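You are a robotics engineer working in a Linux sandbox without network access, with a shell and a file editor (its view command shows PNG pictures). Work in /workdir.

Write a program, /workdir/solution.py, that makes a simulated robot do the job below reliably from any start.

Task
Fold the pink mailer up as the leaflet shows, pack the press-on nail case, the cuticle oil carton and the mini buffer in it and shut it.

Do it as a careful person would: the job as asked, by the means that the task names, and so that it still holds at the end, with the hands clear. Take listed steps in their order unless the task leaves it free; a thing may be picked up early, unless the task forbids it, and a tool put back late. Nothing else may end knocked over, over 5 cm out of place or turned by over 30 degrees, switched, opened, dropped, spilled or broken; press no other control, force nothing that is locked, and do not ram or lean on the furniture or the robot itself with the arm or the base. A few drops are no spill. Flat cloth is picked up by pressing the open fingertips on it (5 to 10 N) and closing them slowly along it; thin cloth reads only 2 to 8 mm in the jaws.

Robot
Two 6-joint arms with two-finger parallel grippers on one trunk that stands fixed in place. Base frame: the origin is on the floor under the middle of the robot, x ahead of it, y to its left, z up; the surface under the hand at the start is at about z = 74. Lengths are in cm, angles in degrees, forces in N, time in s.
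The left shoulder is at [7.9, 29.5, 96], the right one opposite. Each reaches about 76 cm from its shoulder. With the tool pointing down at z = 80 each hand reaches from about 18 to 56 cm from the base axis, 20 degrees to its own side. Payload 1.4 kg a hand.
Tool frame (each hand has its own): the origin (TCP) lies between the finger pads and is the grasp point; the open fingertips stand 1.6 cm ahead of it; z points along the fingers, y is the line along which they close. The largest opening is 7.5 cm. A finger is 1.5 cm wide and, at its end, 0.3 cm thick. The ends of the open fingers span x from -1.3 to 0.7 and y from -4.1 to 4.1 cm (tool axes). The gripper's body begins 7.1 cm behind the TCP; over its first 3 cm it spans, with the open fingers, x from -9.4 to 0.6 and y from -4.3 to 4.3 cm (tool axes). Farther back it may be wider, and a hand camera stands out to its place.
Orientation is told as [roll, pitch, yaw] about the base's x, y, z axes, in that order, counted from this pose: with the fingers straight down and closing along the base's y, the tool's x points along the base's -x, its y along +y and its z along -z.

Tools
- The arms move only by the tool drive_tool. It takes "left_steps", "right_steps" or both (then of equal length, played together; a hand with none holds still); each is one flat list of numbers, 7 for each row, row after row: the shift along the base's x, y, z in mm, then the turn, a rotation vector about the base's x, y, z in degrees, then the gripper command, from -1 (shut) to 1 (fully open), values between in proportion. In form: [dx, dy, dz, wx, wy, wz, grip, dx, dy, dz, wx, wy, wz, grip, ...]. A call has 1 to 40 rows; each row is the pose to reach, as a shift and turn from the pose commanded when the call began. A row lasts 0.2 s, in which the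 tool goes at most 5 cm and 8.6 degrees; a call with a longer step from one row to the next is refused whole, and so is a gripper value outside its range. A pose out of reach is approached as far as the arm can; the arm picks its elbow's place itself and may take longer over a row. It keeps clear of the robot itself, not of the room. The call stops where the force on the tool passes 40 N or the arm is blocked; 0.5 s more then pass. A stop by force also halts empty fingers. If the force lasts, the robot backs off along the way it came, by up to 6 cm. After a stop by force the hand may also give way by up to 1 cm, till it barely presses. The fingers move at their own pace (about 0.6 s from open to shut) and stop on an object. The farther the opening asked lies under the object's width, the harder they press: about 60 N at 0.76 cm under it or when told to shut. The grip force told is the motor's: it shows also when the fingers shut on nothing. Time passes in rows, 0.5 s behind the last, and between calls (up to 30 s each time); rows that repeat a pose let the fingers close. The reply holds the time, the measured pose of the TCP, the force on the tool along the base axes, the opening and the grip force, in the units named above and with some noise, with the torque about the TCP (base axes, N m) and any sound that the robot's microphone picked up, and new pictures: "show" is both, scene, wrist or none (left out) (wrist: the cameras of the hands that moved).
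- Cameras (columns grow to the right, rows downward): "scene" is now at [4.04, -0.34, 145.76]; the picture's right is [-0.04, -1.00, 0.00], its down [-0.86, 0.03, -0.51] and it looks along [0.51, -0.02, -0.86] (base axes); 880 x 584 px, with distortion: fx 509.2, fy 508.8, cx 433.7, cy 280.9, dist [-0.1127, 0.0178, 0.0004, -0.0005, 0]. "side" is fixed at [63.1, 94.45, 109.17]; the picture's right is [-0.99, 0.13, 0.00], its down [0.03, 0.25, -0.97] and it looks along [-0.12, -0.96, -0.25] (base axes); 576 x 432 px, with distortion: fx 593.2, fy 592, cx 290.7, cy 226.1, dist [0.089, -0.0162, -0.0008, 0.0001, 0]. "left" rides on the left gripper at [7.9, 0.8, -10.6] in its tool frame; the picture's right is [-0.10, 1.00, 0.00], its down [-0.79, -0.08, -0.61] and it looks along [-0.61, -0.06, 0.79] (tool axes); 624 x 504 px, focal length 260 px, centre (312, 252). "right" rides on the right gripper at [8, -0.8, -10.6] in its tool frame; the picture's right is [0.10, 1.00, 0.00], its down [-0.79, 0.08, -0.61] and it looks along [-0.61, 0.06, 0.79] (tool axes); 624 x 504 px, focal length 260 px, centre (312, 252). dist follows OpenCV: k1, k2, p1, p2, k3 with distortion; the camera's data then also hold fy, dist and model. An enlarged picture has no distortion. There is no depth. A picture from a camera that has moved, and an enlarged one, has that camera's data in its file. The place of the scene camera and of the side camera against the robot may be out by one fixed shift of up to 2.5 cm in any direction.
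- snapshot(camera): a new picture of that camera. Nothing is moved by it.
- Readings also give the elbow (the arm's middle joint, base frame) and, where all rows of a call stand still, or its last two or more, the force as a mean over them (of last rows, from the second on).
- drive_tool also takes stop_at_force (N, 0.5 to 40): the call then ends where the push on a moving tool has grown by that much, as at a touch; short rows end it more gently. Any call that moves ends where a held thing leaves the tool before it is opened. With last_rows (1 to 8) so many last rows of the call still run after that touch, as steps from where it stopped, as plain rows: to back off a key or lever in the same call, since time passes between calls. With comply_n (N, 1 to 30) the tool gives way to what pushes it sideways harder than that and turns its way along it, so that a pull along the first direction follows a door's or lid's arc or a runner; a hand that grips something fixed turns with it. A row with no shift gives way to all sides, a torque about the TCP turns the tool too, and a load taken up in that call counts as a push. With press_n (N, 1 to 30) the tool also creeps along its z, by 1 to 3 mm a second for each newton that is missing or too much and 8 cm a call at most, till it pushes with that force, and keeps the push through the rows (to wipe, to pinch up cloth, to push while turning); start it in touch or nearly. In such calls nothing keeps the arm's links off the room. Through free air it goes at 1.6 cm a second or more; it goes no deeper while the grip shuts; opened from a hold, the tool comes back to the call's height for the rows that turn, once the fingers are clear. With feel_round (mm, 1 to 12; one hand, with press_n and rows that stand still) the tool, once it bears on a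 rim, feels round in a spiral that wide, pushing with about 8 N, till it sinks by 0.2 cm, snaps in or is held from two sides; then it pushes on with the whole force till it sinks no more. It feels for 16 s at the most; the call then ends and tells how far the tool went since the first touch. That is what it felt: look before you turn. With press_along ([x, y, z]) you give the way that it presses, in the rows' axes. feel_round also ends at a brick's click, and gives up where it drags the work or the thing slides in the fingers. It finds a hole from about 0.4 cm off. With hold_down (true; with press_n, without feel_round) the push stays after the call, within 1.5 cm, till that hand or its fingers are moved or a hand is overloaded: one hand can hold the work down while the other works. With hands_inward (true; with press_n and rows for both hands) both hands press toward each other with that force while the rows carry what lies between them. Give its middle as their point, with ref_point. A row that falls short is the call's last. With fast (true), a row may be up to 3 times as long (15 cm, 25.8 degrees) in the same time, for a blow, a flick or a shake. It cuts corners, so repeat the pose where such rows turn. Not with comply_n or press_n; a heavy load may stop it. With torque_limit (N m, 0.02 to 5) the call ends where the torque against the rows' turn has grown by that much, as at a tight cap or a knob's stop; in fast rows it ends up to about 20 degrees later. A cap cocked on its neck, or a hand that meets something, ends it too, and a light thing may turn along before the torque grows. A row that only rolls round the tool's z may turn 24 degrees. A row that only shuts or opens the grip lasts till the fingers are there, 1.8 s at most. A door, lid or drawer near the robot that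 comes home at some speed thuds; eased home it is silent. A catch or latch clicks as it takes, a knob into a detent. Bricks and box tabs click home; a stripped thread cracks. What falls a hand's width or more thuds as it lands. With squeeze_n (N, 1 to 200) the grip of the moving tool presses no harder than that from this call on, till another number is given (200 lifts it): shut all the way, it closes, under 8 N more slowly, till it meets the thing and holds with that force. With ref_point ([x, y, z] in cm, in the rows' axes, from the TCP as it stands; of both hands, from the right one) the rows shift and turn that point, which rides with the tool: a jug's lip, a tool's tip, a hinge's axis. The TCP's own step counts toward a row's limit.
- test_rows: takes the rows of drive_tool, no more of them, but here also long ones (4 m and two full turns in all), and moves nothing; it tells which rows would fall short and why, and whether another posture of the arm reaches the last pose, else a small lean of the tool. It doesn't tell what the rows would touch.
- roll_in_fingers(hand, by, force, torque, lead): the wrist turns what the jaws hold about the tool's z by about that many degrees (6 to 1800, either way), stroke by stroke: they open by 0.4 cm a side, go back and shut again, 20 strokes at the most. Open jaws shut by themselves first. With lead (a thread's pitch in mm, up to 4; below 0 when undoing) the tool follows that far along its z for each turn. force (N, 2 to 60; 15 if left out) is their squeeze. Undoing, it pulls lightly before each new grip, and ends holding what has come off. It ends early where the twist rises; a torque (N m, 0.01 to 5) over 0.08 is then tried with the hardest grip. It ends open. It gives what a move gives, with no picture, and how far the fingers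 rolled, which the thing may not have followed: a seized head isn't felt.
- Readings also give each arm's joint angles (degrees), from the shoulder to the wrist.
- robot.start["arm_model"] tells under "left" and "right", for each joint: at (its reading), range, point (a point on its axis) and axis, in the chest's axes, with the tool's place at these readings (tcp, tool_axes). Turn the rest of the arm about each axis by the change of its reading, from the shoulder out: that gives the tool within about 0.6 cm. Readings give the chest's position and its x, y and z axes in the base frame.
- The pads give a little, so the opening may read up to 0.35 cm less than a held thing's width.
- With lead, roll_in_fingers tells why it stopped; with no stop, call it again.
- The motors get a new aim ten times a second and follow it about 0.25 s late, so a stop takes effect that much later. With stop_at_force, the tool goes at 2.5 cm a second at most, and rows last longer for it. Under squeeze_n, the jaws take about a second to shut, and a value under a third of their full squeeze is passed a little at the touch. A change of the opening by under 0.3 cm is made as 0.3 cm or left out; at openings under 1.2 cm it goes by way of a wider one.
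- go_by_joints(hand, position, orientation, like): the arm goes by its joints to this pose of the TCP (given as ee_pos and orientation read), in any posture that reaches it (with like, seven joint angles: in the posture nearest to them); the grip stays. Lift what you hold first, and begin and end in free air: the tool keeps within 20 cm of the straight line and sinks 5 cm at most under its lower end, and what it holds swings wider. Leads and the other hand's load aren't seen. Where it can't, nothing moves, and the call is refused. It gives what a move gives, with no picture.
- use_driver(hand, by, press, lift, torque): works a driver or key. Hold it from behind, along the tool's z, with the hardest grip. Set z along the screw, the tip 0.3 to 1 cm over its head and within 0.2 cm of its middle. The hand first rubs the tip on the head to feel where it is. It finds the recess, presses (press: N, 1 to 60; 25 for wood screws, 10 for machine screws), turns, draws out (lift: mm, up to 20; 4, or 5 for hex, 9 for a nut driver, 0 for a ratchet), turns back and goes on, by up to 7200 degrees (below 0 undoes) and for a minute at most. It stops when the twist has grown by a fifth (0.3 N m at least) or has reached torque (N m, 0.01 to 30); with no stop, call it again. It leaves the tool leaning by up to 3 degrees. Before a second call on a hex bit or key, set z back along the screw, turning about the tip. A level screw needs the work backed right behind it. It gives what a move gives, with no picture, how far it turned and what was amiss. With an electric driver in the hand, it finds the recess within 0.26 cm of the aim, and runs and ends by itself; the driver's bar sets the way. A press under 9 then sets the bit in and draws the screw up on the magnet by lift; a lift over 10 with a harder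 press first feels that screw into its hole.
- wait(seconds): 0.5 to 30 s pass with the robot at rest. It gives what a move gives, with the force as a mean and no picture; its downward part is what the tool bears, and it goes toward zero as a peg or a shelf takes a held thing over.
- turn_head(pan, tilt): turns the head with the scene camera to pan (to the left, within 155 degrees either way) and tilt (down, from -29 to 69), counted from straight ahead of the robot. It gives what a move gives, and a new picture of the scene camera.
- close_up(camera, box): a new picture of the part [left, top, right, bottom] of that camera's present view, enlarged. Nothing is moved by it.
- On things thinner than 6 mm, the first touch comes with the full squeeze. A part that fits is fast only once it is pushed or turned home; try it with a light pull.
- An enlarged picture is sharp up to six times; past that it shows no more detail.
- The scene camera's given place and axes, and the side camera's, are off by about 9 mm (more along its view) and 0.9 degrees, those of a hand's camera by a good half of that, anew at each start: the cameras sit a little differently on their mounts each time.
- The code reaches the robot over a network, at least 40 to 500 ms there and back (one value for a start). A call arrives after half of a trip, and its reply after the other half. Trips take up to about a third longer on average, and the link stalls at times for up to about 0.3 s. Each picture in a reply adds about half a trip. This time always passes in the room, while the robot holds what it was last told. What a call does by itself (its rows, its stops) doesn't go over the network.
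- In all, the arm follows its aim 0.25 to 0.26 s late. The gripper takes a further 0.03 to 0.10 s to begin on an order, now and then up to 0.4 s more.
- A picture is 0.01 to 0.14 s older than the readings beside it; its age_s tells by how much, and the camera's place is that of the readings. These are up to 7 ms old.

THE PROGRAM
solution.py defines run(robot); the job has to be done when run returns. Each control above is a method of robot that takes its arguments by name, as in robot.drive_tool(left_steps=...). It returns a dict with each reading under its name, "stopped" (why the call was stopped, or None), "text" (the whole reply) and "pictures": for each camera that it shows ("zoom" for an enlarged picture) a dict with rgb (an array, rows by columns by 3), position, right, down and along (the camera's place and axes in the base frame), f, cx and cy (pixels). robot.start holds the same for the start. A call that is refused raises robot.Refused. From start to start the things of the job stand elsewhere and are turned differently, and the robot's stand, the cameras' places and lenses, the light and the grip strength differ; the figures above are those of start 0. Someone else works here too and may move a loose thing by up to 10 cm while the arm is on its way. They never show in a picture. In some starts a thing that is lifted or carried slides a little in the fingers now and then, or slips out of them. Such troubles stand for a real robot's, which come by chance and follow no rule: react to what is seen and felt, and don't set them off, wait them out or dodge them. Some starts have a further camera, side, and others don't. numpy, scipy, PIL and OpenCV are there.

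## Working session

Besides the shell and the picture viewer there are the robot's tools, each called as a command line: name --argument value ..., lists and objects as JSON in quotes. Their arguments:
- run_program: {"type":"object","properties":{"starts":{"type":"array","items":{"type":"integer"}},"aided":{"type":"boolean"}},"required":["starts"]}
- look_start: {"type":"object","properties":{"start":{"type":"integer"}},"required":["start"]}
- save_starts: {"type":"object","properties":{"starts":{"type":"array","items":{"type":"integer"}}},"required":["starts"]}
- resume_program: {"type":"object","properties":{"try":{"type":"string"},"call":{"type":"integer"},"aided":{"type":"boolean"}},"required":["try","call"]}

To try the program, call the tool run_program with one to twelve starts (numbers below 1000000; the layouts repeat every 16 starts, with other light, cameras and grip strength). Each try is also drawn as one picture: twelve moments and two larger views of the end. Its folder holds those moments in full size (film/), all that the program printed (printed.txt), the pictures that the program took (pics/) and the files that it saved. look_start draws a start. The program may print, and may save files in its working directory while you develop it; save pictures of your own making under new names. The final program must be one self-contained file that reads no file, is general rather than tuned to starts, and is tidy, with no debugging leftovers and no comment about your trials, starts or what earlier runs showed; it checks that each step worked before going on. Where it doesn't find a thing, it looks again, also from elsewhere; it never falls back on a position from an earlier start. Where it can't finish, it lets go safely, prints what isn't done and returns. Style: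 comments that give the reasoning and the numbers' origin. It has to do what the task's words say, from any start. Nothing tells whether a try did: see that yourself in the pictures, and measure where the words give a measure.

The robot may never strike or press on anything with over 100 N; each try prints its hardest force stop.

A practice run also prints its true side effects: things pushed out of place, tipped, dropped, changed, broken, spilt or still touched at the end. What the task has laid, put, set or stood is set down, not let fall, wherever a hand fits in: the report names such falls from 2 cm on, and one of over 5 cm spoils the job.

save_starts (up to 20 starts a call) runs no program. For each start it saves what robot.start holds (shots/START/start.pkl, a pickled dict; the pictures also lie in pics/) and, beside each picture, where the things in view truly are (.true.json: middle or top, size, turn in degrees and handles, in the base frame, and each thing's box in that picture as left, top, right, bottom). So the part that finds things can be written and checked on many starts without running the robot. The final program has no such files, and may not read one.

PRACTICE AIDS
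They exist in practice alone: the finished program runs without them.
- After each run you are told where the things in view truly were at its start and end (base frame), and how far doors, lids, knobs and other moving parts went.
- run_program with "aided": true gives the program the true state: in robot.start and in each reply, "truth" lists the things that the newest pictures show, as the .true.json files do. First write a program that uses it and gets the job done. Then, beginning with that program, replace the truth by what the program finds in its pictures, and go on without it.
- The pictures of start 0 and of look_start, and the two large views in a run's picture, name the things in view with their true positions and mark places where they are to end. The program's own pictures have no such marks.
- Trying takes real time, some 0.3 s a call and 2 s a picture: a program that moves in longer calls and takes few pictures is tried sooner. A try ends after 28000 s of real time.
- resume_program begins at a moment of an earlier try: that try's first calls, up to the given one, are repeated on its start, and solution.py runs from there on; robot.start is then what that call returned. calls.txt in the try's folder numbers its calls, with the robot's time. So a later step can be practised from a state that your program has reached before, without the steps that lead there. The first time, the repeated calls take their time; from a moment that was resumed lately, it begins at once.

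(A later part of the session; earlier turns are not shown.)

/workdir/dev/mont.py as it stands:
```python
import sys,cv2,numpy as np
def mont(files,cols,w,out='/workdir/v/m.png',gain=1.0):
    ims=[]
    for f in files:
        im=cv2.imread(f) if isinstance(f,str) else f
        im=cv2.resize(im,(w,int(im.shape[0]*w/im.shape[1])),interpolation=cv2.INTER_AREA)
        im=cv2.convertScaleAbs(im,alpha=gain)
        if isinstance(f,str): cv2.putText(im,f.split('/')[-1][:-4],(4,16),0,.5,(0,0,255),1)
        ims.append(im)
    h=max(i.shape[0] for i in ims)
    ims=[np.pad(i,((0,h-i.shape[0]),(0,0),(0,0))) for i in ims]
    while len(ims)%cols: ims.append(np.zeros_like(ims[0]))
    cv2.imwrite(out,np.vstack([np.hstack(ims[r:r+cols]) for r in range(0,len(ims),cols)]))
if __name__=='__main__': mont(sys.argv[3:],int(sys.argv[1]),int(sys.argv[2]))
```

```bash
cd /workdir/src; W=190 ./tr 118_start2 643 672; ls ../runs/118_start2/film; cat j_fold.py
```

```text
645 r tip[0.2 -0.9 9.4] lag[-0.2 0.1 0.4] [1 1 0] push[0 -2 -2] F[7 4 2] o5.64 {lid=48 tuck=122}
647 r tip[0.2 -1.4 8.2] lag[-0.2 0.2 0.4] [1 1 -0] push[-0 -2 -3] F[7 5 2] o5.64 {lid=58}
649 r tip[0.3 -1.7 7] lag[-0.2 0.2 0.5] [1 1 0] push[-0 -1 -3] F[8 5 3] o5.64 {lid=67}
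651 r tip[0.2 -1.6 7.1] lag[-0.1 -0.5 0.7] [-2 1 0] push[-0 -1 -3] F[-7 -5 3] o6.66 {tuck=114}
653 r tip[-0 -1.6 8.2] lag[0.1 -0.6 0.7] [-1 1 1] push[-0 -1 -3] F[-6 -3 2] o6.97 {tuck=105}
655 r tip[-0.1 -1.3 9.3] lag[0.1 -0.9 -0.1] [-3 0 0] push[-0 -1 -3] F[-4 -0 6] o7.04 {lid=62}
657 r tip[-0.1 -2.1 7.4] lag[0.1 0.5 -0.1] [2 0 -1] push[0 -0 -4] F[-1 0 11] o4.69 {lid=83}
659 r tip[-0 -2.4 7.1] lag[0 0.6 -0.6] [3 1 -0] push[-0 0 -6] F[6 3 11] o4.73
661 r tip[-0 -2.5 7.6] lag[0 0.7 -0.7] [3 1 -0] push[0 0 -8] F[6 2 14] o4.73
663 r tip[0 -2.4 7.5] lag[-0 0.7 -0.6] [2 1 0] push[0 0 -15] F[5 2 20] o4.69 {tuck=107}
665 r tip[0.4 -2.3 6.8] lag[-0.4 0.5 0.1] [2 2 0] push[0 0 -25] F[3 1 28] o4.69
667 r tip[0.3 -2 16.9] lag[0.2 -0.2 0.9] [0 1 1] push[0 0 0] F[0 -0 -4] o4.73 {lid=42 tuck=104}
669 r tip[11.1 38 37.1] lag[0.3 -0.2 0.3] [0 -0 -0] push[0 0 0] F[-3 1 2] o7.51

00_1200s.png
01_1266s.png
02_1266s.png
03_1332s.png
04_1403s.png
05_1403s.png
06_1426s.png
07_1426s.png
08_1483s.png
09_1486s.png
10_1486s.png
11_1487s.png
# ---------------------------------------------------------------- folding

class Folder(Bench):
    """Bending the creases. Each method ends by measuring what it has bent."""

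    def bent(self, state, *names):
        """Expect the creases to spring back from the angles that they have in a state."""
        rests = {name: np.sign(state.angle[name]) * springs_back_to(abs(state.angle[name])) for name in names}
        self.mailer = self.mailer.but(**{name: max(rest, self.mailer.angle[name], key=abs) for name, rest in rests.items()})

    def flip(self, name, holds, force):
        plan = self.prepare([flip_up(name, force)], holds)
        rig, hand, out = self.rig, plan.hand, self.mailer.crease(name)[1]
        self.look(hand)
        rig.move(hand, plan.steps(self.mailer)[1:2])
        self.look(hand)
        steps = plan.steps(self.mailer)
        rig.settle(hand, steps[1], tries=1)
        rig.go(OTHER[hand], push=-20 * UP + brace(steps))
        with suppress(OutOfReach):
            rig.move(hand, steps[2:], stride=0.35)
        rig.move(hand, [Step(steps[-1].p + 4 * out), Step(steps[0].p + out + 2 * UP)])
        rig.go(OTHER[hand], push=-20 * UP)
        self.bent(steps[-2].mailer, name)
        self.measure(hand, **{name: 10})

    def beside_edge(self, plan):
        """Stand a finger on the table, or at the height of a raised edge, just outside that edge."""
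        steps = plan.steps(self.mailer)
        self.rig.move(plan.hand, [steps[0], Step(steps[1].p + 0.8 * UP)])
        self.rig.move(plan.hand, steps[1:2], stride=0.35)
        if steps[1].push.any():
            self.feel(plan.hand, TABLE, 0.6)
            self.rig.move(plan.hand, [Step(steps[1].p + 0.1 * UP)])
        return steps

    def slip_under(self, hand, steps):
        """A leaning finger that is pushed along the table digs in, so it goes a little above it."""
        self.rig.move(hand, [Step(steps[1].p + 0.7 * UP), Step(steps[2].p + 0.7 * UP), steps[2]], stride=0.7)
        self.rig.settle(hand, steps[2])

    def get_under(self, ways, holds):
        """One hand rocks the mailer back, the other puts a finger under a flat panel, and the first holds the base."""
        rig, plan = self.rig, self.plan(ways, holds)
        hand, other, start = plan.hand, plan.hold.hand, plan.steps(self.mailer)[2]
        rock = alone(self.space, self.mailer, rock_back(), other, body(hand, start.p, start.R, WIDE)[:2], plan.hold.steps(self.mailer)[0].R)
        self.let_go()
        self.park(hand)
        self.approach(rock)
        self.look(other, back=5, lid=8)
        self.approach(plan)
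        self.look(hand)
        steps, rocking = self.beside_edge(plan), rock.steps(self.mailer)
        rig.move(other, rocking[:1])
        rig.move(other, rocking[1:], stride=0.5)
        rig.settle(other, rocking[-1])
        self.slip_under(hand, steps)
        rig.move(other, rocking[1::-1], stride=0.7)
        self.hold(plan.hold, look=False)
        return plan, steps

    def sweep(self, ways, name, holds):
        if self.mailer.angle[name] > 5:
            plan = self.prepare(ways, holds)
            self.look(plan.hand, **{name: 5})
            steps = self.beside_edge(plan)
        else:
            plan, steps = self.get_under(ways, holds)
        rig, hand = self.rig, plan.hand
        rig.go(OTHER[hand], push=-17 * UP + brace(steps))
        rig.move(hand, steps[2:3], stride=0.35, rest=2)
        reached = rig.follow(hand, steps[2:], finger=self.mailer.crease(name)[1])
        self.bent(reached, name)
        # Back the way it came, until the panel has stopped following.
        back = [Step(step.p, step.R) for step in steps[-2:1:-1] if self.mailer.angle[name] - 30 < step.mailer.angle[name] <= reached.angle[name]]
        rig.move(hand, back)
        rig.go(hand, self.hands[hand].aim[0] + 3 * self.mailer.across(name)[0] + 2 * UP)
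        rig.go(OTHER[hand], push=-17 * UP)
        # Near its end the front wall presses its ears backward against the side flaps.
        ears = dict.fromkeys(sorted(carried_by(name) - {name}), 11)
        self.mailer = self.mailer.but(**dict.fromkeys(ears, -15))
        self.measure(hand, **{name: 26}, **ears)

    def back_wall(self):
        plan = self.prepare(Z_FOLDS, [BY_BACK])
        rig, hand = self.rig, plan.hand
        self.look(hand, wingR=6)
        steps = self.grip(plan, 'wingR')
        rig.go(OTHER[hand], push=-21 * UP + brace(steps))
        reached = rig.follow(hand, steps, pace=1.6, most=6)
        self.bent(reached, 'back', 'lid')
        (Q, t), (held, at) = self.mailer.frame('wingR'), steps[-1].mailer.frame('wingR')
        p, R = t + Q @ held.T @ (steps[-1].p - at), Q @ held.T @ steps[-1].R
        back = [step._replace(push=ZERO) for step in steps[::-1] if self.mailer.angle['back'] < step.mailer.angle['back'] < reached.angle['back']]
        rig.move(hand, back + [Step(p, R)], stride=1.5)
        rig.go(hand, jaws=3.5)
        rig.go(hand, p - 6 * R[:, 2])
        rig.go(OTHER[hand], push=-17 * UP)

    def swing(self, name, holds):
        plan = self.prepare([swing_in(name)], holds)
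        rig, hand, wall = self.rig, plan.hand, PANELS[name][0]
        self.look(hand, **{name: 6, wall: 6})
        steps = plan.steps(self.mailer)
        rig.move(hand, steps[:2], stride=1.5)
        reached = rig.follow(hand, steps[1:], pace=1.8, most=2.5)
        self.bent(reached, name)
        back = [Step(step.p, step.R) for step in steps[-2:0:-1] if self.mailer.angle[name] - 35 < step.mailer.angle[name] <= reached.angle[name]]
        rig.move(hand, back, stride=1.5)
        p, R = self.hands[hand].aim
        rig.go(hand, p - 6 * R[:, 2], stride=1.5)
        self.measure(hand, **{name: 24})

    def tilt_for(self, plan, side):
        """The holding hand tilts the mailer by 8 degrees, so that the other can put its finger under the side flap."""
        (p, R), Q, pivot = self.hands[plan.hold.hand].aim, rot(-SIGN[side] * self.mailer.v, 8), self.mailer.at(-SIGN[side] * 9.82, 0)
        self.rig.go(plan.hold.hand, pivot + Q @ (p - pivot), Q @ R, push=-5 * UP, stride=1)
        self.slip_under(plan.hand, plan.steps(self.mailer))
        self.rig.go(plan.hold.hand, p, R, push=-10 * UP, stride=0.7)

    def side_wall(self, side, holds):
        plan = self.prepare([roll_over(side)], holds)
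        rig, hand, (outer, _, inner) = self.rig, self.hands[plan.hand], wall_creases(side)
        ears, inward, by_ear = ('fear' + side, 'bear' + side), -SIGN[side] * self.mailer.u, plan.hold.way in AT_EAR.values()
        # An ear that is left outside could not be put right once the tabs are in.
        self.measure(hand.name, **dict.fromkeys(ears, 20))
        if min(self.mailer.angle[ear] for ear in ears) < 60:
            raise Failed('an ear is not turned in')
        steps = plan.steps(self.mailer)
        rig.move(hand.name, steps[:2], stride=1.2)
        if self.mailer.angle[outer] < 10:
            self.tilt_for(plan, side)
        half = max(len(steps) - 5, 2)
        if half > 2:
            if by_ear and self.mailer.angle[ears[1]] < 95:
                # The flap would jam under an ear that stands out over it, unless that ear's end is lifted.
                self.lean_back(77)
            self.mailer = self.mailer.but(**{name: angle for name, angle in rig.follow(hand.name, steps[2:half + 1], 2, finger=inward).angle.items()
                                             if name in wall_creases(side)})
            if by_ear:
                self.lean_back(89)
            # The wrist has turned far, and its error with it.
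            self.measure(hand.name, **{outer: 24, inner: 24})
            if self.mailer.angle[outer] < 60:
                raise Failed('the outer wall did not rise')
        rig.follow(hand.name, steps[half:-1], 2, 3, inward)
        rig.move(hand.name, steps[-1:], stride=0.4)
        rig.settle(hand.name, steps[-1])
        rig.go(hand.name, jaws=0, rest=3)
        if hand.opening > 2 * CARD:
            self.mailer = self.mailer.but(**dict.fromkeys(wall_creases(side), 90))
        # Under the full squeeze the inner wall can't slide down into its slots.
        rig.go(hand.name, *hand.pose, squeeze_n=10, rest=2)
        rig.go(hand.name, push=-14 * UP, stride=1)
        p, R = hand.pose
        rig.go(hand.name, p, R, stride=1)
        rig.go(hand.name, jaws=2.8, squeeze_n=200, rest=2)
        rig.go(hand.name, p - 7 * R[:, 2])

    def press_tabs(self, side, force):
        plan = self.prepare([press_top(side, force)], [])
        self.look(plan.hand)
        steps = plan.steps(self.mailer)
        self.rig.move(plan.hand, steps[1:2])
        self.rig.settle(plan.hand, steps[1], within=0.12)
        self.touch_down(plan.hand, Step(), steps[2]._replace(p=self.hands[plan.hand].aim[0] - UP))
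        self.rig.move(plan.hand, steps[1::-1])

    def twist(self, way, name, rest):
        """Bend a flap of the lid by pinching it and turning the wrist."""
        plan = self.prepare([way], [AT_FRONT])
        rig, hand = self.rig, plan.hand
        self.look(hand, **{'lid': 8, name: 8})
        steps = self.grip(plan, name)
        self.mailer = self.mailer.but(**{name: rest})
        for step in steps[1:]:
            rig.move(hand, [step], stride=1.2)
        rig.go(hand, jaws=4.5, rest=2)
        rig.go(hand, steps[-1].p - 6 * steps[-1].R[:, 2])
        self.measure(hand, **{'lid': 8, 'wingR': 8, 'wingL': 8, name: 15})

    def hem_tuck(self, holds):
        plan = self.prepare([hem()], holds)
        rig, hand = self.rig, plan.hand
        self.look(hand, lid=6, tuck=6)
        steps = plan.steps(self.mailer)
        rig.move(hand, steps[:2])
        rig.settle(hand, steps[1])
        rig.follow(hand, steps[1:5], pace=1.5, most=3)
        rig.go(hand, jaws=0, rest=3)
        if self.hands[hand].opening < CARD:
            raise Failed('the tuck flap did not lie down')
        # The pinched lid holds the mailer now, and needs the room where the other hand is.
        self.let_go()
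        self.park(OTHER[hand])
        self.mailer = steps[-1].mailer
        rig.move(hand, steps[6:-2], stride=1.2)
        # The flap springs up between the fingers and would wedge in jaws that are not wide open.
        rig.move(hand, steps[-2:-1], stride=0.8, rest=2)
        rig.move(hand, steps[-1:])
        self.measure(hand, lid=15, tuck=12)

    def shut(self, force):
        plan = self.prepare([tuck_in()], [])
        rig, hand = self.rig, self.hands[plan.hand]
        self.look(hand.name, lid=8, tuck=8)
        steps = plan.steps(self.mailer)
        rig.move(hand.name, steps[:2], stride=1)
        rig.settle(hand.name, steps[1])
        rig.move(hand.name, steps[2:7], stride=0.8)
        self.mailer = steps[6].mailer
        self.measure(hand.name, lid=12, tuck=10)
        if self.mailer.angle['lid'] < 25:
            raise Failed('the lid did not follow the fingers')
        # Both fingertips touch, so the angles tell where they are on flap and lid, and with that where the hand is.
        (p, R), tuck = hand.pose, self.mailer.angle['tuck']
        slope = np.degrees(np.arccos(abs(R[:, 1] @ self.mailer.across('lid')[0])))
        spot = (hand.opening - CARD) * sin(vec(slope, tuck - slope)) / sin(tuck)
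        off = self.mailer.on('lid', (0, 23.6 - spot[1]), -CARD / 2) - p - fingertip(R, hand.opening, self.mailer.v)
        hand.shift = hand.shift + off - self.mailer.u * (off @ self.mailer.u)
        for step in list(plan.way.steps(self.mailer, plan.way.turn[plan.i], spot))[7:]:
            rig.move(hand.name, [step], stride=0.8)
        # The flap only catches behind the front wall under a firm push.
        for share in (0.6, 1):
            rig.go(hand.name, push=-share * force * UP, stride=0.8)
        p, R = hand.pose
        rig.move(hand.name, [Step(p, R), Step(p + 11 * UP)], stride=0.7)
```

```bash
cd /workdir/runs/118_start2/pics; python3 /workdir/dev/mont.py 4 480 704_right.png 708_right.png 712_right.png 716_right.png 721_right.png 725_right.png 729_right.png 733_zoom.png
```

```text
(no output)
```

View /workdir/v/m.png

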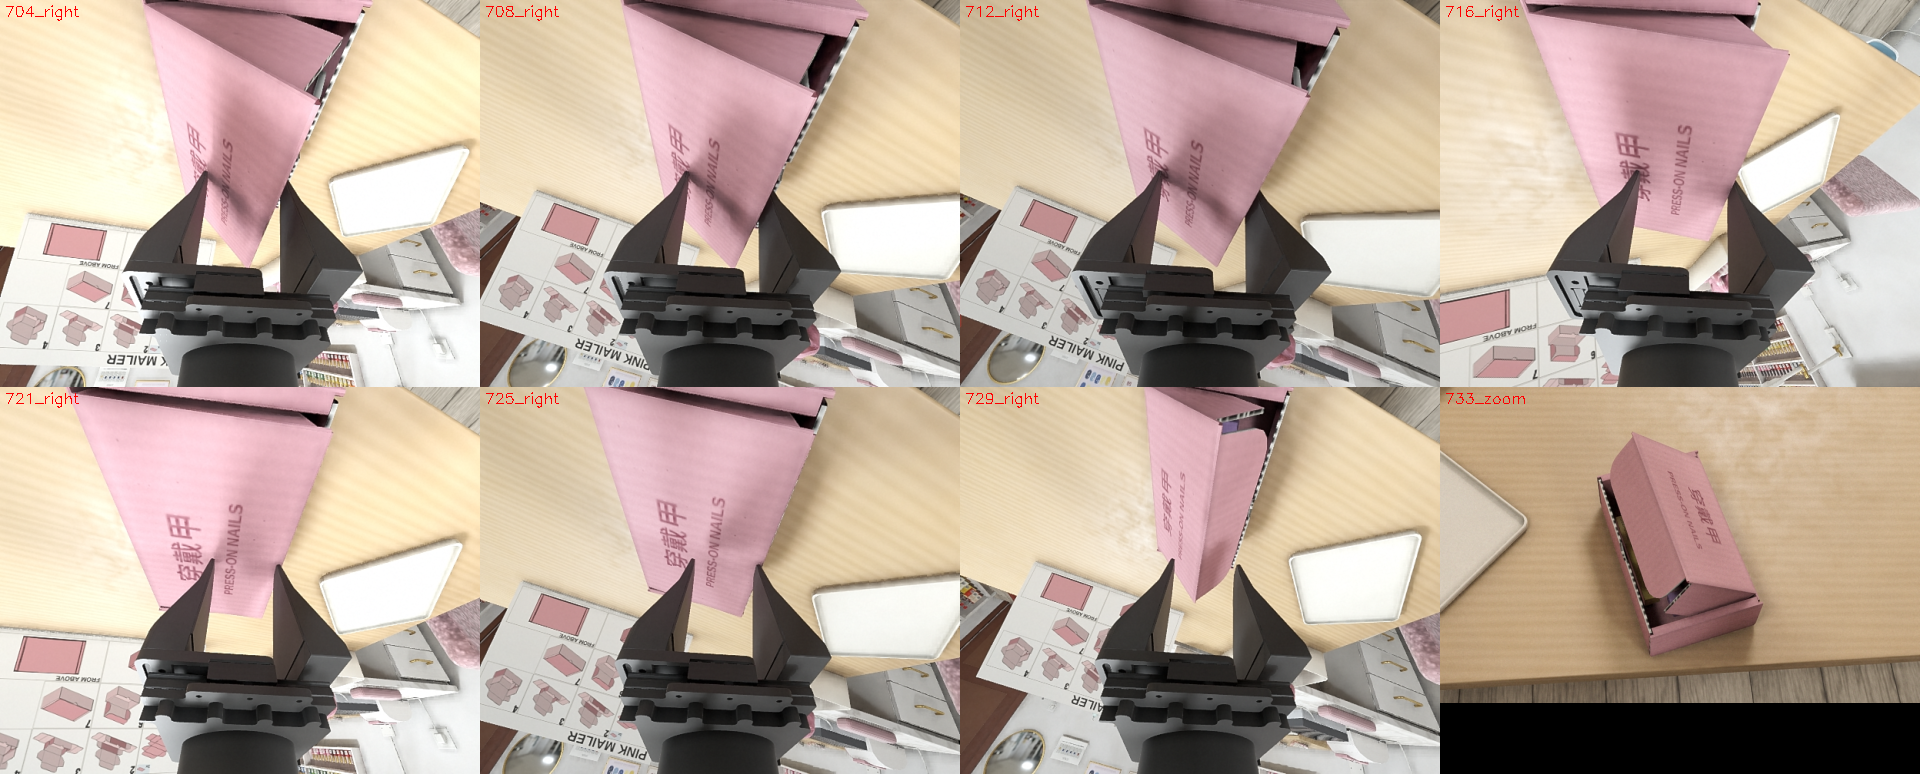

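```bash
cd /workdir/src; cat g_plan.py h_ways.py
```

```text
# ---------------------------------------------------------------- planning

ROOMY = 2.5                                      # more clearance than this is no better
CHEST = vec(-50, -50, 78.5), vec(17.1, 50, 86.4)  # the plate under the arms, and the centimetre round it that the robot guards
PARKED = {name: fk(name, vec(-25, 0, 75, 68, 90, 0)) for name in HANDS}  # high at the sides, out of the head's view
# A hand is steered by its fingertips, so a gap counts for more there than at the wrist. They may touch what they work on.
WORTH = np.r_[np.interp(BALLS[:, 2], (-8, 1.6), (1, 3)), np.ones(9)]
BULK = np.flatnonzero(np.r_[(BALLS[:, 3] > 1) | (BALLS[:, 2] > 1), np.ones(9)])  # the balls that can meet the other arm
AT_WORK = np.r_[np.where(BALLS[:, 2] > -3, 9, 0), np.zeros(9)]
PINCHING = np.where(np.arange(len(WORTH)) < FINGER_BALLS, 9, 0)


def ball_gaps(X, r, Y, s):
    """The least gap between each set of balls X[i] and the balls Y."""
    squares = dot(X, X)[..., None] + dot(Y, Y) - 2 * X @ Y.T
    return (np.sqrt(np.maximum(squares, 0)) - s - r[:, None]).min((-1, -2))


def worry(room):
    """The cost of a clearance. Added up, these costs keep one narrow place from excusing another."""
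    return 3 * np.exp(-np.clip(room, -9, 9) / 1.5)


def brace(steps):
    """A hand that presses the mailer down also pushes against half of the other's level push, or it would be dragged along."""
    return -0.5 * np.reshape([step.push + 0 * step.p for step in steps[2:]], (-1, 3)).mean(0) * (1, 1, 0)


class Space:
    """Where an arm may be: inside its limits, and clear of robot, table, mailer and whatever else stands there."""

    def __init__(self):
        self.table, self.things, self.loads = None, {}, {}
        self.skew = {name: np.eye(3) for name in HANDS}

    def commanded(self, hand, P, R, push):
        """The joint angles that the robot is asked for. It is these that it keeps in range and clear of itself."""
        q = ik(hand, P, self.skew[hand].T @ R)[0]
        return q + give(hand, q, push + 0 * P)

    def bulk(self, hand, P, R, jaws, push):
        X, r, _ = body(hand, *fk(hand, self.commanded(hand, P, R, push)), jaws)
        return np.float32(X[:, BULK]), np.float32(r[BULK])

    def reach(self, hand, P, R, push=ZERO):
        """The room to the joints' limits, 5 degrees to the centimetre."""
        room = (ik(hand, P, self.skew[hand].T @ R)[1] - 3) / 5
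        if push.any():
            q = self.commanded(hand, P, R, 1.2 * push)
            room = np.minimum(room, np.minimum(q - RANGES[:, 0], RANGES[:, 1] - q).min(-1) / 5 + 1.5)
        return room

    def gap(self, X, mailer, way=None):
        """How far points are from the table, the mailer and the low things. Panels that lie flat are part of the table."""
        gaps = {name: mailer.gap(name, X) for name in PANELS if mailer.outline(name)[:, 2].max() > TABLE + 0.7}
        gaps.update({name: thing.gap(X) for name, thing in self.things.items()}, table=X[..., 2] - TABLE)
        return np.min([gap + (way.allowance(name) if way else 0) for name, gap in gaps.items()], 0)

    def room(self, hand, P, R, jaws, mailer, way=None, other=None):
        """The clearance of poses in cm."""
        X, r, _ = body(hand, P, R, jaws)
        near, far = self.gap(X, mailer, way), np.minimum(box_gap(X, *CHEST), self.table.gap(X))
        room = np.minimum(np.minimum((near - r) * WORTH, far - r).min(-1), self.reach(hand, P, R))
        if hand in self.loads:
            room = np.minimum(room, 1.5 * self.gap(P[:, None] + self.loads[hand] @ np.swapaxes(R, -1, -2), mailer).min(-1))
        return room if other is None else np.minimum(room, ball_gaps(X, r, *other) - 1)

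    def rate(self, hand, steps, way, other=None):
        """The least clearance along the steps for each of the choices that they hold."""
        room = np.minimum(np.min([self.reach(hand, step.p, step.R, step.push) for step in steps], 0), ROOMY)
        for step in steps:
            i = np.flatnonzero(room > -0.5)
            room[i] = np.minimum(room[i], self.room(hand, step.p[i], step.R[i], step.jaws, step.mailer, way, other))
            if step.push.any():
                X, r = self.bulk(hand, step.p[i], step.R[i], step.jaws, (1.2 * step.push + 0 * step.p)[i])
                room[i] = np.minimum(room[i], (box_gap(X, *CHEST) - r).min(-1) - 0.3)
        return room

    def route(self, hand, start, goal, jaws, mailer, other):
        """Poses that lead from one pose to another through free air, and their least clearance."""
        def lifted(pose, rise, back):
            p, R = pose
            return [(p + rise * k * (UP * (1 - back) - R[:, 2] * back), R) for k in (.25, .5, .75, 1)]
        lifts = [(0, 0), (4, 0), (4, 1), (9, 0), (9, 1)]
        vias = list(product((0, 6, 13, 22), (0, 0.35, 0.75)))
        parked, best = ik(hand, *PARKED[hand])[0], None
        for first, last, (rise, inward) in sorted(product(lifts, lifts, vias), key=lambda c: c[0][0] + c[1][0] + c[2][0] + 25 * c[2][1]):
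            up, down = lifted(start, *first), lifted(goal, *last)[::-1]
            a, b = ik(hand, *up[-1])[0], ik(hand, *down[0])[0]
            p, R = fk(hand, (a + b) / 2 * (1 - inward) + parked * inward)
            via, k = ik(hand, p + rise * UP, R)[0], np.linspace(0, 1, 2 + int(np.abs(b - a).max() / 7 + rise / 2 + 10 * inward))[:, None]
            poses = up + list(zip(*fk(hand, a + (b - a) * k + 4 * k * (1 - k) * (via - (a + b) / 2)))) + down + [goal]
            P, R = map(np.array, zip(*poses))
            room = self.room(hand, P, R, jaws, mailer, None, other)
            # The ends are as close to things as the work needs; from there the clearance has to grow.
            wanted = np.min([np.full(len(P), 2.0)] + [room[i] + 0.3 * norm(P - P[i]) for i in (0, -1)], 0)
            lack = (wanted - room).max() + max(0.0, min(room[0], 0) - room.min())
            if best is None or lack < best[0] - 0.1:
                best = lack, poses, room.min() - min(room[0], 0)
            if best[0] < 0.25:
                break
        return best[1:]


def turns(out, leans, tilts, twists):
    """Tool axes in the mailer's frame, and a cost: leaning toward out and along the crease, closing along out."""
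    out = vec(*out, 0)
    lean, tilt, twist = vec(list(product(leans, tilts, twists))).T
    along = np.cross(UP, out)
    R = spin(np.outer(lean, along)) @ spin(np.outer(tilt, out)) @ spin(np.outer(twist, UP)) @ axes(-UP, along)
    return R, np.abs(lean - leans[0]) / 80 + np.abs(tilt) / 80 + np.abs(wrap(twist, 180)) / 200


def leaning(leans, headings=8, rolls=12):
    """Tool axes that lean by these angles in every direction and are rolled every way, and their leans."""
    lean, heading, roll = vec([c for c in product(leans, np.arange(headings) * 360 / headings, np.arange(rolls) * 360 / rolls)
                               if c[0] or not c[1]]).T
    return spin(arm_plane(heading)[0] * lean[:, None]) @ spin(np.outer(roll, UP)) @ axes(-UP, vec(1, 0, 0)), lean


class Way:
    """A piece of work and the ways to do it. steps(mailer, turn, spot) gives its poses, for one choice or for many."""

    def __init__(self, steps, turned, spots, touching=(), pinched=None, cost=0.0, held_for=None):
        self.steps, self.touching, self.pinched, self.held_for = steps, touching, pinched, held_for
        self.turn, self.cost = np.repeat(turned[0], len(spots), 0), np.add.outer(turned[1], cost + np.zeros(len(spots))).ravel()
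        self.spot = np.tile(vec(spots), (len(turned[0]), 1))

    def allowance(self, name):
        return PINCHING if name == self.pinched else AT_WORK * (name in self.touching)


class Plan:
    """One way, the hand that takes it, and the other hand's hold."""

    def __init__(self, way, i, hand, hold, room, score):
        self.way, self.i, self.hand, self.hold, self.room, self.score = way, i, hand, hold, room, score

    def steps(self, mailer):
        return list(self.way.steps(mailer, self.way.turn[self.i], self.way.spot[self.i]))


def alone(space, mailer, way, hand, other, like=None):
    """The best way for one hand beside the balls of the other arm, with the tool turned much like a given one."""
    steps = list(way.steps(mailer, way.turn, way.spot))
    room = space.rate(hand, steps, way, other)
    score = -worry(room) - way.cost - (0 if like is None else norm(rotvec(steps[0].R @ like.T)) / 60)
    i = np.argmax(np.where(room > 0, score, room - 99))
    return Plan(way, i, hand, None, room[i], score[i])


def hold_options(space, mailer, holds, hand, states, held):
    """The holds that have room in all these states of the mailer, cheapest first: cost, room, way, number, pose, jaws and push."""
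    options = []
    for hold in holds:
        first, second, *_, last = hold.steps(mailer, hold.turn, hold.spot)
        room = space.rate(hand, [first, second] + [last._replace(mailer=state) for state in states], hold)
        cost = hold.cost + worry(room) - 0.8 * (np.arange(len(room)) == held.i if held and held.way is hold and held.hand == hand else 0)
        options += [(cost[j], room[j], hold, j, last.p[j], last.R[j], last.jaws, last.push) for j in np.flatnonzero(room > -0.5)]
    return sorted(options, key=lambda option: option[0])[:400]


def choose(space, mailer, ways, holds, held=None):
    """The best pair of a way to work and a hold for the other hand. held is a hold that a hand has already."""
    best = None

    def beats(cost):
        return -cost > (best.score + 0.03 if best else -99)
    for way, hand in product(ways, HANDS):
        steps = list(way.steps(mailer, way.turn, way.spot))
        room = space.rate(hand, steps, way)
        cost, steps = way.cost + worry(room), steps[:way.held_for]
        order = [i for i in np.argsort(cost) if room[i] > -0.5 and beats(cost[i])]
        # The cheapest choices are much alike, and may all be in the holder's way.
        order = order[:15] + order[15:215:1 + len(order[15:215]) // 45]
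        if order and not holds:
            best = Plan(way, order[0], hand, None, room[order[0]], -cost[order[0]])
        options = order and hold_options(space, mailer, holds, OTHER[hand], [steps[k].mailer for k in (0, len(steps) // 2, -1)], held)
        if not options:
            continue
        costs, rooms, kinds, numbers, P, R, jaws, pushes = map(np.array, zip(*options))
        # The arms have to stay apart both as they are and as they are commanded.
        holder = [space.bulk(OTHER[hand], P, R, jaws, led * (pushes + brace(steps) * (pushes[:, 2:] < -15))) for led in (0, 1)]
        for i in order:
            j = np.flatnonzero(beats(costs + cost[i] + worry(4)))
            if len(j):
                *poses, push = map(np.array, zip(*[(step.p[i], step.R[i], step.jaws, (step.push + 0 * step.p)[i]) for step in steps]))
                gaps = np.min([ball_gaps(Y[j], r, space.bulk(hand, *poses, led * push)[0].reshape(-1, 3), np.tile(r, len(steps))) - 1.2 - 0.8 * led
                               for led, (Y, r) in enumerate(holder)], 0)
                total = cost[i] + costs[j] + worry(np.minimum(gaps - 1, 4))
                k = np.argmin(total)
                if beats(total[k]):
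                    hold = Plan(kinds[j[k]], numbers[j[k]], OTHER[hand], None, rooms[j[k]], 0)
                    best = Plan(way, i, hand, hold, min(room[i], hold.room, gaps[k]), -total[k])
    return best


# ---------------------------------------------------------------- ways to handle card

SWEEP_JAWS = 3.5
ROCK = 16
EAR_BEND, FRONT_BEND = 170, 156  # as far as they go: then they spring back to about upright
SLANTS = (0, -15, 15, -30, 30, -45, 45)
GRIP_OF_TABLE = 0.65  # friction of card on the table, from the force while dragging
# Places on the free edges for a finger, clear of the thumb notch and of the tabs.
EDGE = {'front': [(u, -12.2) for u in (-4, 4)],
        **{'inner' + side: [(s * 22.85, 0)] for side, s in SIGN.items()},
        **{'wing' + side: [(s * 14, 19)] for side, s in SIGN.items()}}


def press_on(spots, force=22, path=(), tray=None, jaws=0):
    """Fingertips stand on the mailer's base or in the tray, to hold it or to drag it along a path. Open, they can turn it too."""
    def steps(mailer, turn, spot):
        def pose(thing):
            R = thing.R @ turn
            return thing.centre + spot @ thing.R[:, :2].T + (TRAY_FLOOR if tray else CARD) * UP - R[..., 2] * TIP + corner_drop(R), R
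        p, R = pose(tray or mailer)
        yield Step(p + (6 if tray else 4) * UP, R, jaws, ZERO, mailer)
        yield Step(p + UP, R, jaws, ZERO, mailer)
        yield Step(p, R, jaws, -force * UP, mailer)
        for before, state in zip(path, path[1:]):
            drag = GRIP_OF_TABLE * unit(pose(state)[0] - pose(before)[0])
            yield Step(*pose(state), jaws, force * (drag - UP), mailer if tray else state)
    R, lean = leaning((0, 15, 30, 45) if tray else (0, 11, 22, 32), 12 if jaws else 8)
    level = np.abs(R[:, 2, 1]) * jaws < 0.1
    return Way(steps, (R[level], 0.7 * (lean[level] / 32) ** 2), spots, ('table', TRAY) if tray else ('table',))


def rock_back():
    """Shut fingertips press on the raised lid. The mailer rocks about its back crease, and what lay flat leaves the table."""
    def steps(mailer, turn, spot):
        R, rocked = mailer.R @ turn, mailer.but(base=ROCK)
        offset = corner_drop(R) - R[..., 2] * TIP
        yield Step(mailer.on('lid', spot, CARD / 2) + offset + 3 * UP, R, 0, ZERO, mailer)
        yield Step(mailer.on('lid', spot, CARD / 2) + offset, R, 0, ZERO, mailer)
        yield Step(rocked.on('lid', spot, CARD / 2) + offset, R, 0, ZERO, rocked)
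    R, lean = leaning((0, 11, 22, 32))
    return Way(steps, (R, lean / 100), [(0, 19), (0, 16.5)], ('lid',))


def flip_up(name, force):
    """The outer finger's pad slides against a flat edge, bears hard on it, and carries it up by friction."""
    def steps(mailer, turn, spot):
        R, out = mailer.R @ turn, mailer.crease(name)[1]
        offset = corner_drop(R) - fingertip(R, WIDE, out) - CARD / 2 * UP
        p = mailer.on(name, spot) * (1, 1, 0) + (TABLE + CARD / 2) * UP + offset
        yield Step(p + out + 4 * UP, R, WIDE, ZERO, mailer)
        yield Step(p + out + 0.8 * UP, R, WIDE, ZERO, mailer)
        yield Step(p + out, R, WIDE, -5 * UP, mailer)
        yield Step(p, R, WIDE, -5 * UP - force * out, mailer)
        for angle, share in ((16, 1), (30, 1), (45, 0.8), (60, 0.4)):
            state = mailer.but(**{name: angle})
            yield Step(state.on(name, spot) + offset, R, WIDE, -share * force * out, state)
    # The least lean that keeps the inner finger off the card: the edge slips sooner with more.
    return Way(steps, turns(PANELS[name][2], (6.5,), (0, -12, 12, -24, 24, -34, 34), (0, 180)), EDGE[name], ('table', name))


def bearing(mailer, name, spot, R, depth, jaws):
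    """Where the TCP is when the outer finger bears on a panel's outer face, so far in from its free edge.

    While the panel is flatter than the finger, it is the edge that lies on the finger.
< truncated lines 262-377 >
...ield Step(p - 6 * R[..., 2], R, 3, ZERO, mailer)
        yield Step(p, R, 3, ZERO, mailer)
        yield Step(p, R, 0, ZERO, mailer)
        for state in path:
            state = mailer.moved(state.centre, state.yaw)
            yield Step(*pinch(state, name, turn, spot), 0, -2 * UP, state)
    layers = [layer + name[-1] for layer in ('top', 'inner', 'fear', 'bear') if name.startswith('outer')]
    return Way(steps, in_plane(PANELS[name][2], SLANTS), spots, layers, name)


def take_ear(side):
    """A back ear is pinched and set upright together with its wall, which also holds the mailer."""
    name = 'bear' + side

    def steps(mailer, turn, spot):
        mailer = mailer.but(**{name: mailer.angle[name] + 4})
        p, R = pinch(mailer, name, turn, spot)
        yield Step(p - 5 * R[..., 2], R, 2.6, ZERO, mailer)
        yield Step(p, R, 2.6, ZERO, mailer)
        for k in (0, 0.5, 1):
            state = mailer.but(back=(1 - k) * mailer.angle['back'] + k * 90)
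            yield Step(*pinch(state, name, turn, spot), 0, -k * np.interp(state.angle[name], (0, 80), (3, 10)) * UP, state)
    return Way(steps, in_plane((0, 1), range(-72, 73, 6)), [(SIGN[side] * u, 8.3) for u in (12.4, 13, 13.6)], ('fear' + side,), name)


def carry(name, out, slants, spots, goals, askew=0):
    """A panel is pinched and taken through goals, each a few angles of the creases that it hangs on."""
    def steps(mailer, turn, spot):
        before, mailer = mailer, mailer.but(**{name: mailer.angle[name] + askew})
        p, R = pinch(mailer, name, turn, spot)
        yield Step(p - 5.5 * R[..., 2], R, 4.5 + abs(askew) / 10, ZERO, before)
        yield Step(p, R, 4.5 + abs(askew) / 10, ZERO, before)
        yield Step(p, R, 0, ZERO, mailer)
        for goal in goals:
            for k in (1 / 3, 1 / 2, 1):
                mailer = mailer.but(**{n: (1 - k) * mailer.angle[n] + k * a for n, a in goal.items()})
                yield Step(*pinch(mailer, name, turn, spot), 0, ZERO, mailer)
    return Way(steps, in_plane(out, slants), spots, pinched=name)


def hem():
    """Open jaws slide over the lid's rim and lay the tuck flap over. They squeeze the fold flat, and set the lid upright by it."""
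    def steps(mailer, turn, spot):
        def step(away, over, jaws, **angles):
            state = mailer.but(**angles)
            R, push = state.frame('lid')[0] @ turn, -5 * state.crease('tuck')[1] * (away < 0 < jaws < WIDE)
            return Step(state.on('lid', spot + (0, away), over) - TIP * R[..., 2], R, jaws, push, state)
        yield from (step(4.8, 0.5, 5), step(2.3, 0.5, 5), step(-1, 0.5, 5, tuck=112), step(-1.7, 1.2, 3.6, tuck=122), step(-3, 1.2, 3.2, tuck=137))
        for lid in (*np.linspace(mailer.angle['lid'], 16, 5), 2):
            yield step(-3.1, 0.3, 0, tuck=172, lid=lid)
        yield from (step(-2.7, 2.7, WIDE, tuck=96, lid=2), step(3.3, 2.7, WIDE, tuck=96, lid=2))
    return Way(steps, in_plane((0, 1), SLANTS), [(u, 23.6) for u in (-3, 0, 3)], ('tuck', 'lid'), held_for=6)


def press_top(side, force):
    """Shut fingertips stand on a finished side wall."""
    def steps(mailer, turn, spot):
        R = mailer.R @ turn
        p = mailer.on('base', spot, 6.3 + CARD / 2) - R[..., 2] * TIP + corner_drop(R)
        yield Step(p + 3 * UP, R, 0, ZERO, mailer)
        yield Step(p + UP, R, 0, ZERO, mailer)
        yield Step(p, R, 0, -force * UP, mailer)
    return Way(steps, turns((SIGN[side], 0), (0, 15), (0, -15, 15, -30, 30), range(0, 360, 30)), [(SIGN[side] * 9.47, 0)],
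               [layer + side for layer in ('outer', 'top', 'inner', 'fear', 'bear', 'wing')])


def astride(state, turn, lean, jaws, depth, force):
    """Jaws astride the ridge between lid and tuck flap, with the rear fingertip on the lid so far from that ridge."""
    R = rot(-state.u, lean) @ state.R @ turn
    return Step(state.on('lid', (0, 23.6 - depth), -CARD / 2) - fingertip(R, jaws, state.v), R, jaws, force * state.across('lid')[1], state)


def tuck_in():
    """One finger lowers the lid, and the other keeps the tuck flap bent so that it passes inside the front wall."""
    def steps(mailer, turn, spot):
        rest = mailer.angle['lid']
        for k, lid in enumerate(np.linspace(rest, max(rest, 45), 5)):
            lean, tuck = np.interp(lid, (-30, 45), (42, 0)), mailer.angle['tuck'] + 3 * k
            # By the law of sines, both fingertips touch at this depth.
            scale = 4.4 / cos(lid + lean)
            step = astride(mailer.but(lid=lid, tuck=tuck), turn, lean, scale * sin(tuck) + CARD, scale * sin(tuck + lid + lean - 90), min(k, 2))
            if k == 0:
                yield step._replace(p=step.p - 6 * step.R[..., 2])
                yield step._replace(p=step.p - 2 * step.R[..., 2])
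            yield step
        # From here on the fingertips stick where they are: the jaws' opening sets the flap, and the tool turns with the lid.
        on_flap, on_lid = np.reshape(spot, (-1, 2))[0]
        along, across = on_lid + on_flap * cos(122), on_flap * sin(122)
        for lid in np.linspace(max(rest, 45) + 3, 68, 3):
            yield astride(mailer.but(lid=lid, tuck=122), turn, 90 - lid - atan2(across, along), np.hypot(along, across) + CARD, on_lid, 3)
        # With the flap's edge inside, the front finger climbs over the ridge, and comes down on the lid just behind it.
        for lid, lean, ahead, force in ((69, -12, 0.4, 3), (69, 8, 0.7, 3), (76, 22, 0.7, 3), (89, 16, -1.5, 4), (91, 0, -1.5, 6)):
            yield astride(mailer.but(lid=lid, tuck=178 - lid), turn, lean, on_lid + ahead, on_lid, force)
        state, R = mailer.but(lid=91, tuck=90), rot(mailer.u, 12) @ mailer.R @ turn
        yield Step(state.on('lid', (0, 22.1), -CARD / 2) - fingertip(R, on_lid - 1.5, -state.v), R, on_lid - 1.5, -8 * UP, state)
    return Way(steps, turns((0, 1), (0,), (0, -15, 15, -28, 28), (0, 180)), [(4.4, 5.2)], ('tuck', 'lid', 'front'))


def z_fold(bend, wing, lid):
    """The right wing, pinched, carries the lid's crease round the back wall's arc while the lid keeps its slope.

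    A pinch slips at about 0.8 N m, so it is as near to that crease as the wing's shape allows.
    """
    def steps(mailer, turn, spot):
        p, R = pinch(mailer, 'wingR', turn, spot)
        yield Step(p - 5.5 * R[..., 2], R, 3.5, ZERO, mailer)
        yield Step(p, R, 3.5, ZERO, mailer)
        rest, first = mailer.angle['back'], mailer.angle['back'] + mailer.angle['lid']
        for back in np.linspace(rest, bend, 8):
            slope = np.interp(back, (rest, bend), (first, lid))
            state = mailer.but(back=back, lid=slope - back, wingR=np.interp(back, (rest, rest + 30), (mailer.angle['wingR'], wing)))
            force = (crease_torque(19, back, rest) + crease_torque(17.5, max(back - slope, 0))) / 6.3
            yield Step(*pinch(state, 'wingR', turn, spot), 0, force * state.across('back')[1], state)
    return Way(steps, in_plane((1, 0), SLANTS), [(9.9, 15)], ('lid', 'table'), 'wingR', abs(wing - 92) / 60 + abs(lid - 40) / 60)


def pick_and_put(thing, goals=()):
    """Goods are taken by their long sides and set down at one of the goals, each a place and a turn in the mailer."""
    width, wide = thing.size[1], min(WIDE, thing.size[1] + 2.8)

    def steps(mailer, turn, spot):
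        def pose(centre, Q, lean, jaws):
            R = Q @ spin(lean[..., None] * vec(1, 0, 0)) @ turn
            return centre + (0.25 + np.abs(R[..., 2:, 1]) * jaws / 2) * UP + corner_drop(R) - TIP * R[..., 2], R
        p, R = pose(thing.centre, thing.R, spot[..., 0], wide)
        yield Step(p + 7 * UP, R, wide, ZERO, mailer)
        yield Step(p + 2.5 * UP, R, wide, ZERO, mailer)
        yield Step(p, R, wide, ZERO, mailer)
        yield Step(*pose(thing.centre, thing.R, spot[..., 0], width), width, ZERO, mailer)
        if goals:
            p, R = pose(mailer.on('base', spot[..., 2:4], CARD / 2), mailer.R @ spin(spot[..., 4:] * UP), spot[..., 1], width)
            yield Step(p + 7.7 * UP, R, width, ZERO, mailer)
            yield Step(p + 3 * UP, R, width + 0.9, ZERO, mailer)
            yield Step(p, R, width + 0.9, ZERO, mailer)
    # Jaws that lean across the thing still have to meet both its sides: one may be 0.9 cm higher than the other.
    most = atan2(0.9, width)
    spots = vec([(a, b, *goal) for a, b, goal in product((0, -most, most), (0, -16, 16), goals or [()])])
    cost = np.abs(spots[:, 0]) / most * 0.7 + np.abs(spots[:, 1]) / 50
    return Way(steps, turns((0, 1), (0,), (0, -15, 15, -30, 30), (0, 180)), spots, ('table', *SIZES), cost=cost)


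def look_in():
    """A hand's camera looks steeply down into the mailer."""
    def steps(mailer, turn, spot):
        R = mailer.R @ turn
        yield Step(mailer.on('base', spot, 24) + 8 * R[..., 0] * (1, 1, 0) - R @ CAMERA, R, WIDE, ZERO, mailer)
    R, lean = leaning((0, 15, 30))
    aimed = R[:, 2] @ unit(-CAMERA) < -cos(43)
    return Way(steps, (R[aimed], lean[aimed] / 40), [(0, 0)])


HANDLES = {'wingR': [(10.6, 18.5)], 'wingL': [(-10.6, 18.5)], 'front': [(u, -8.6) for u in (-6.5, -4, 4, 6.5)]}
ON_LID = {side: press_on(list(product(s * vec(-5, -1, 3), (10, 15, 19)))) for side, s in SIGN.items()}
BY_BACK = press_on(list(product((0, 2, 4, 6), (-2,))))
BY_FRONT = press_on(list(product((-3, 0, 3), (0, 2.5))), 17)
AT_SIDE = {side: take_wall('outer' + side, [(s * 12.6, v) for v in (-2, 0, 2)]) for side, s in SIGN.items()}
AT_FRONT = take_wall('front', HANDLES['front'])
AT_EAR = {side: take_ear(side) for side in SIGN}
Z_FOLDS = [z_fold(140, wing, lid) for wing in (94, 80) for lid in (24, 38)]
EASE_WING = {name: carry(name, PANELS[name][2], SLANTS, HANDLES[name], [], -16) for name in ('wingR', 'wingL')}
BEND_TUCK = carry('tuck', (0, 1), SLANTS, [(u, 25.6) for u in (-4, 0, 4)], [{'lid': -85, 'tuck': 140}, {'lid': -55, 'tuck': 78}], 25)


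# ---------------------------------------------------------------- where to work

def apart(pose, other):
    """How far poses (x, y, yaw) are from each other; 4 degrees count as a centimetre."""
    off = vec(pose) - other
    return np.hypot(norm(off[..., :2]), wrap(off[..., 2]) / 4)


def handles(mailer):
    """The panels by which the mailer can be slid and turned."""
    return ['front'] if mailer.angle['front'] > 55 else [name for name in ('wingR', 'wingL') if mailer.angle[name] > 55]


class Slides:
    """The poses within the hands' reach to which the mailer can be slid without touching anything, and the ways there."""

    GRID = np.stack(np.meshgrid(np.arange(22, 56, 1.5), np.arange(-33, 13, 1.5), np.arange(-200, -44, 5), indexing='ij'), -1)
    POSES, NODES = GRID.reshape(-1, 3), np.arange(GRID.size // 3).reshape(GRID.shape[:3])

    def __init__(self, space, mailer):
        self.mailer, self.first = mailer, np.argmin(apart(mailer.pose, self.POSES))
        self.room = self.clearances(space).ravel()
        a = self.NODES[1:-1, 1:-1, 1:-1].ravel()
        a, b = np.repeat(a, 27), (a[:, None] + self.NODES[:3, :3, :3].ravel() - self.NODES[1, 1, 1]).ravel()
        free = np.minimum(self.room[a], self.room[b]) > min(0.3, self.room[self.first] - 0.1)
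        a, b = a[free], b[free]
        cost = apart(self.POSES[a], self.POSES[b]) * (1 + 2 * (worry(self.room[a]) + worry(self.room[b])) ** 2)
        self.before = csgraph.dijkstra(csr_matrix((cost, (a, b)), (len(self.room),) * 2), False, self.first, True)[1]

    def clearances(self, space):
        """Flat card passes under the robot's chest, and raised card over the tray. The base may jut over the table's edge."""
        table, X = space.table, self.mailer.local(self.mailer.rims())
        ground, things = table.map.points(), [thing for thing in space.things.values() if self.mailer.gap('base', thing.centre) > 1]
        maps = np.stack([np.min([table.free] + [thing.gap(ground) for thing in things], 0),
                         np.minimum(table.free, ground[..., 0] - CHEST[1][0]), table.inside + 4.5])
        kinds = [X[X[:, 2] < 4], X[X[:, 2] > 3], self.mailer.local(self.mailer.outline('base'))]
        places = np.pad(self.GRID[:, :, :1, :2], ((0, 0), (0, 0), (0, 0), (0, 1)))
        return np.stack([np.min([table.map.read(image, places + points @ rot(UP, yaw).T).min(-1) for image, points in zip(maps, kinds) if len(points)], 0)
                         for yaw in self.GRID[0, 0, :, 2]], -1)

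    def state(self, pose):
        return self.mailer.moved(pose, pose[2])

    def stands(self, home):
        nodes = self.NODES[::2, ::2, ::2].ravel()
        poses = self.POSES[nodes[(self.before[nodes] >= 0) & (self.room[nodes] > 1)]]
        return map(self.state, poses[np.argsort(apart(home, poses))[:90]])

    def path(self, goal):
        nodes = [np.argmin(apart(goal.pose, self.POSES) + 99 * (self.before < 0))]
        while self.before[nodes[0]] >= 0:
            nodes.insert(0, self.before[nodes[0]])
        poses = self.POSES[nodes]
        poses[1:-1] = (poses[:-2] + 2 * poses[1:-1] + poses[2:]) / 4
        return [self.mailer, *map(self.state, poses[:0:-2][::-1])]


def best_stand(space, mailer, home, works, inertia=0.5):
    """A score and a pose near home with room for all works, or else for the first ones.

    A work is the angles that it starts from, its ways and its holds.
    """
    def score(state, bonus, floor):
        bonus, room = bonus - 0.035 * apart(home, state.pose), enough
        for k, (angles, ways, holds) in enumerate(hardest_first):
            if room + bonus > floor:
                plan = choose(space, state.but(**angles), ways, holds)
                room = min(room, plan.room if plan else -2)
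                if room + bonus <= floor:
                    hardest_first.insert(0, hardest_first.pop(k))
        return room + bonus - 5 * (room < 0.2)
    hardest_first, enough = list(works), 1.3
    best = score(mailer, inertia, -np.inf), mailer
    for state in Slides(space, mailer).stands(home) if best[0] < enough else ():
        best = max(best, (score(state, 0, best[0]), state), key=lambda pair: pair[0])
    return best if best[0] > -2 or len(works) == 1 else best_stand(space, mailer, home, works[:(len(works) + 1) // 2], inertia)


def plan_slide(space, mailer, goal):
    """The grip that slides the mailer to a goal, or as far toward it as one grip reaches. A handle is better than friction."""
    path = Slides(space, mailer).path(goal)
    force, jaws = (22, WIDE) if abs(wrap(goal.yaw - mailer.yaw)) > 5 else (12, 0)
    for by_handle, share in product((True, False), (1, 0.75, 0.5, 0.3)):
        part = path[:1 + int(np.ceil(share * (len(path) - 1)))]
        ways = ([take_wall(name, HANDLES[name], part) for name in handles(mailer)] if by_handle
                else [press_on(list(product((-5, 0, 5), (-3, 3, 9)[:2 + (mailer.angle['back'] < 7)])), force, part, jaws=jaws)])
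        plan = choose(space, mailer, ways, [])
        if plan and plan.room > 0.4:
            return plan
    raise Failed('no hand can slide the mailer to where there is room')
```

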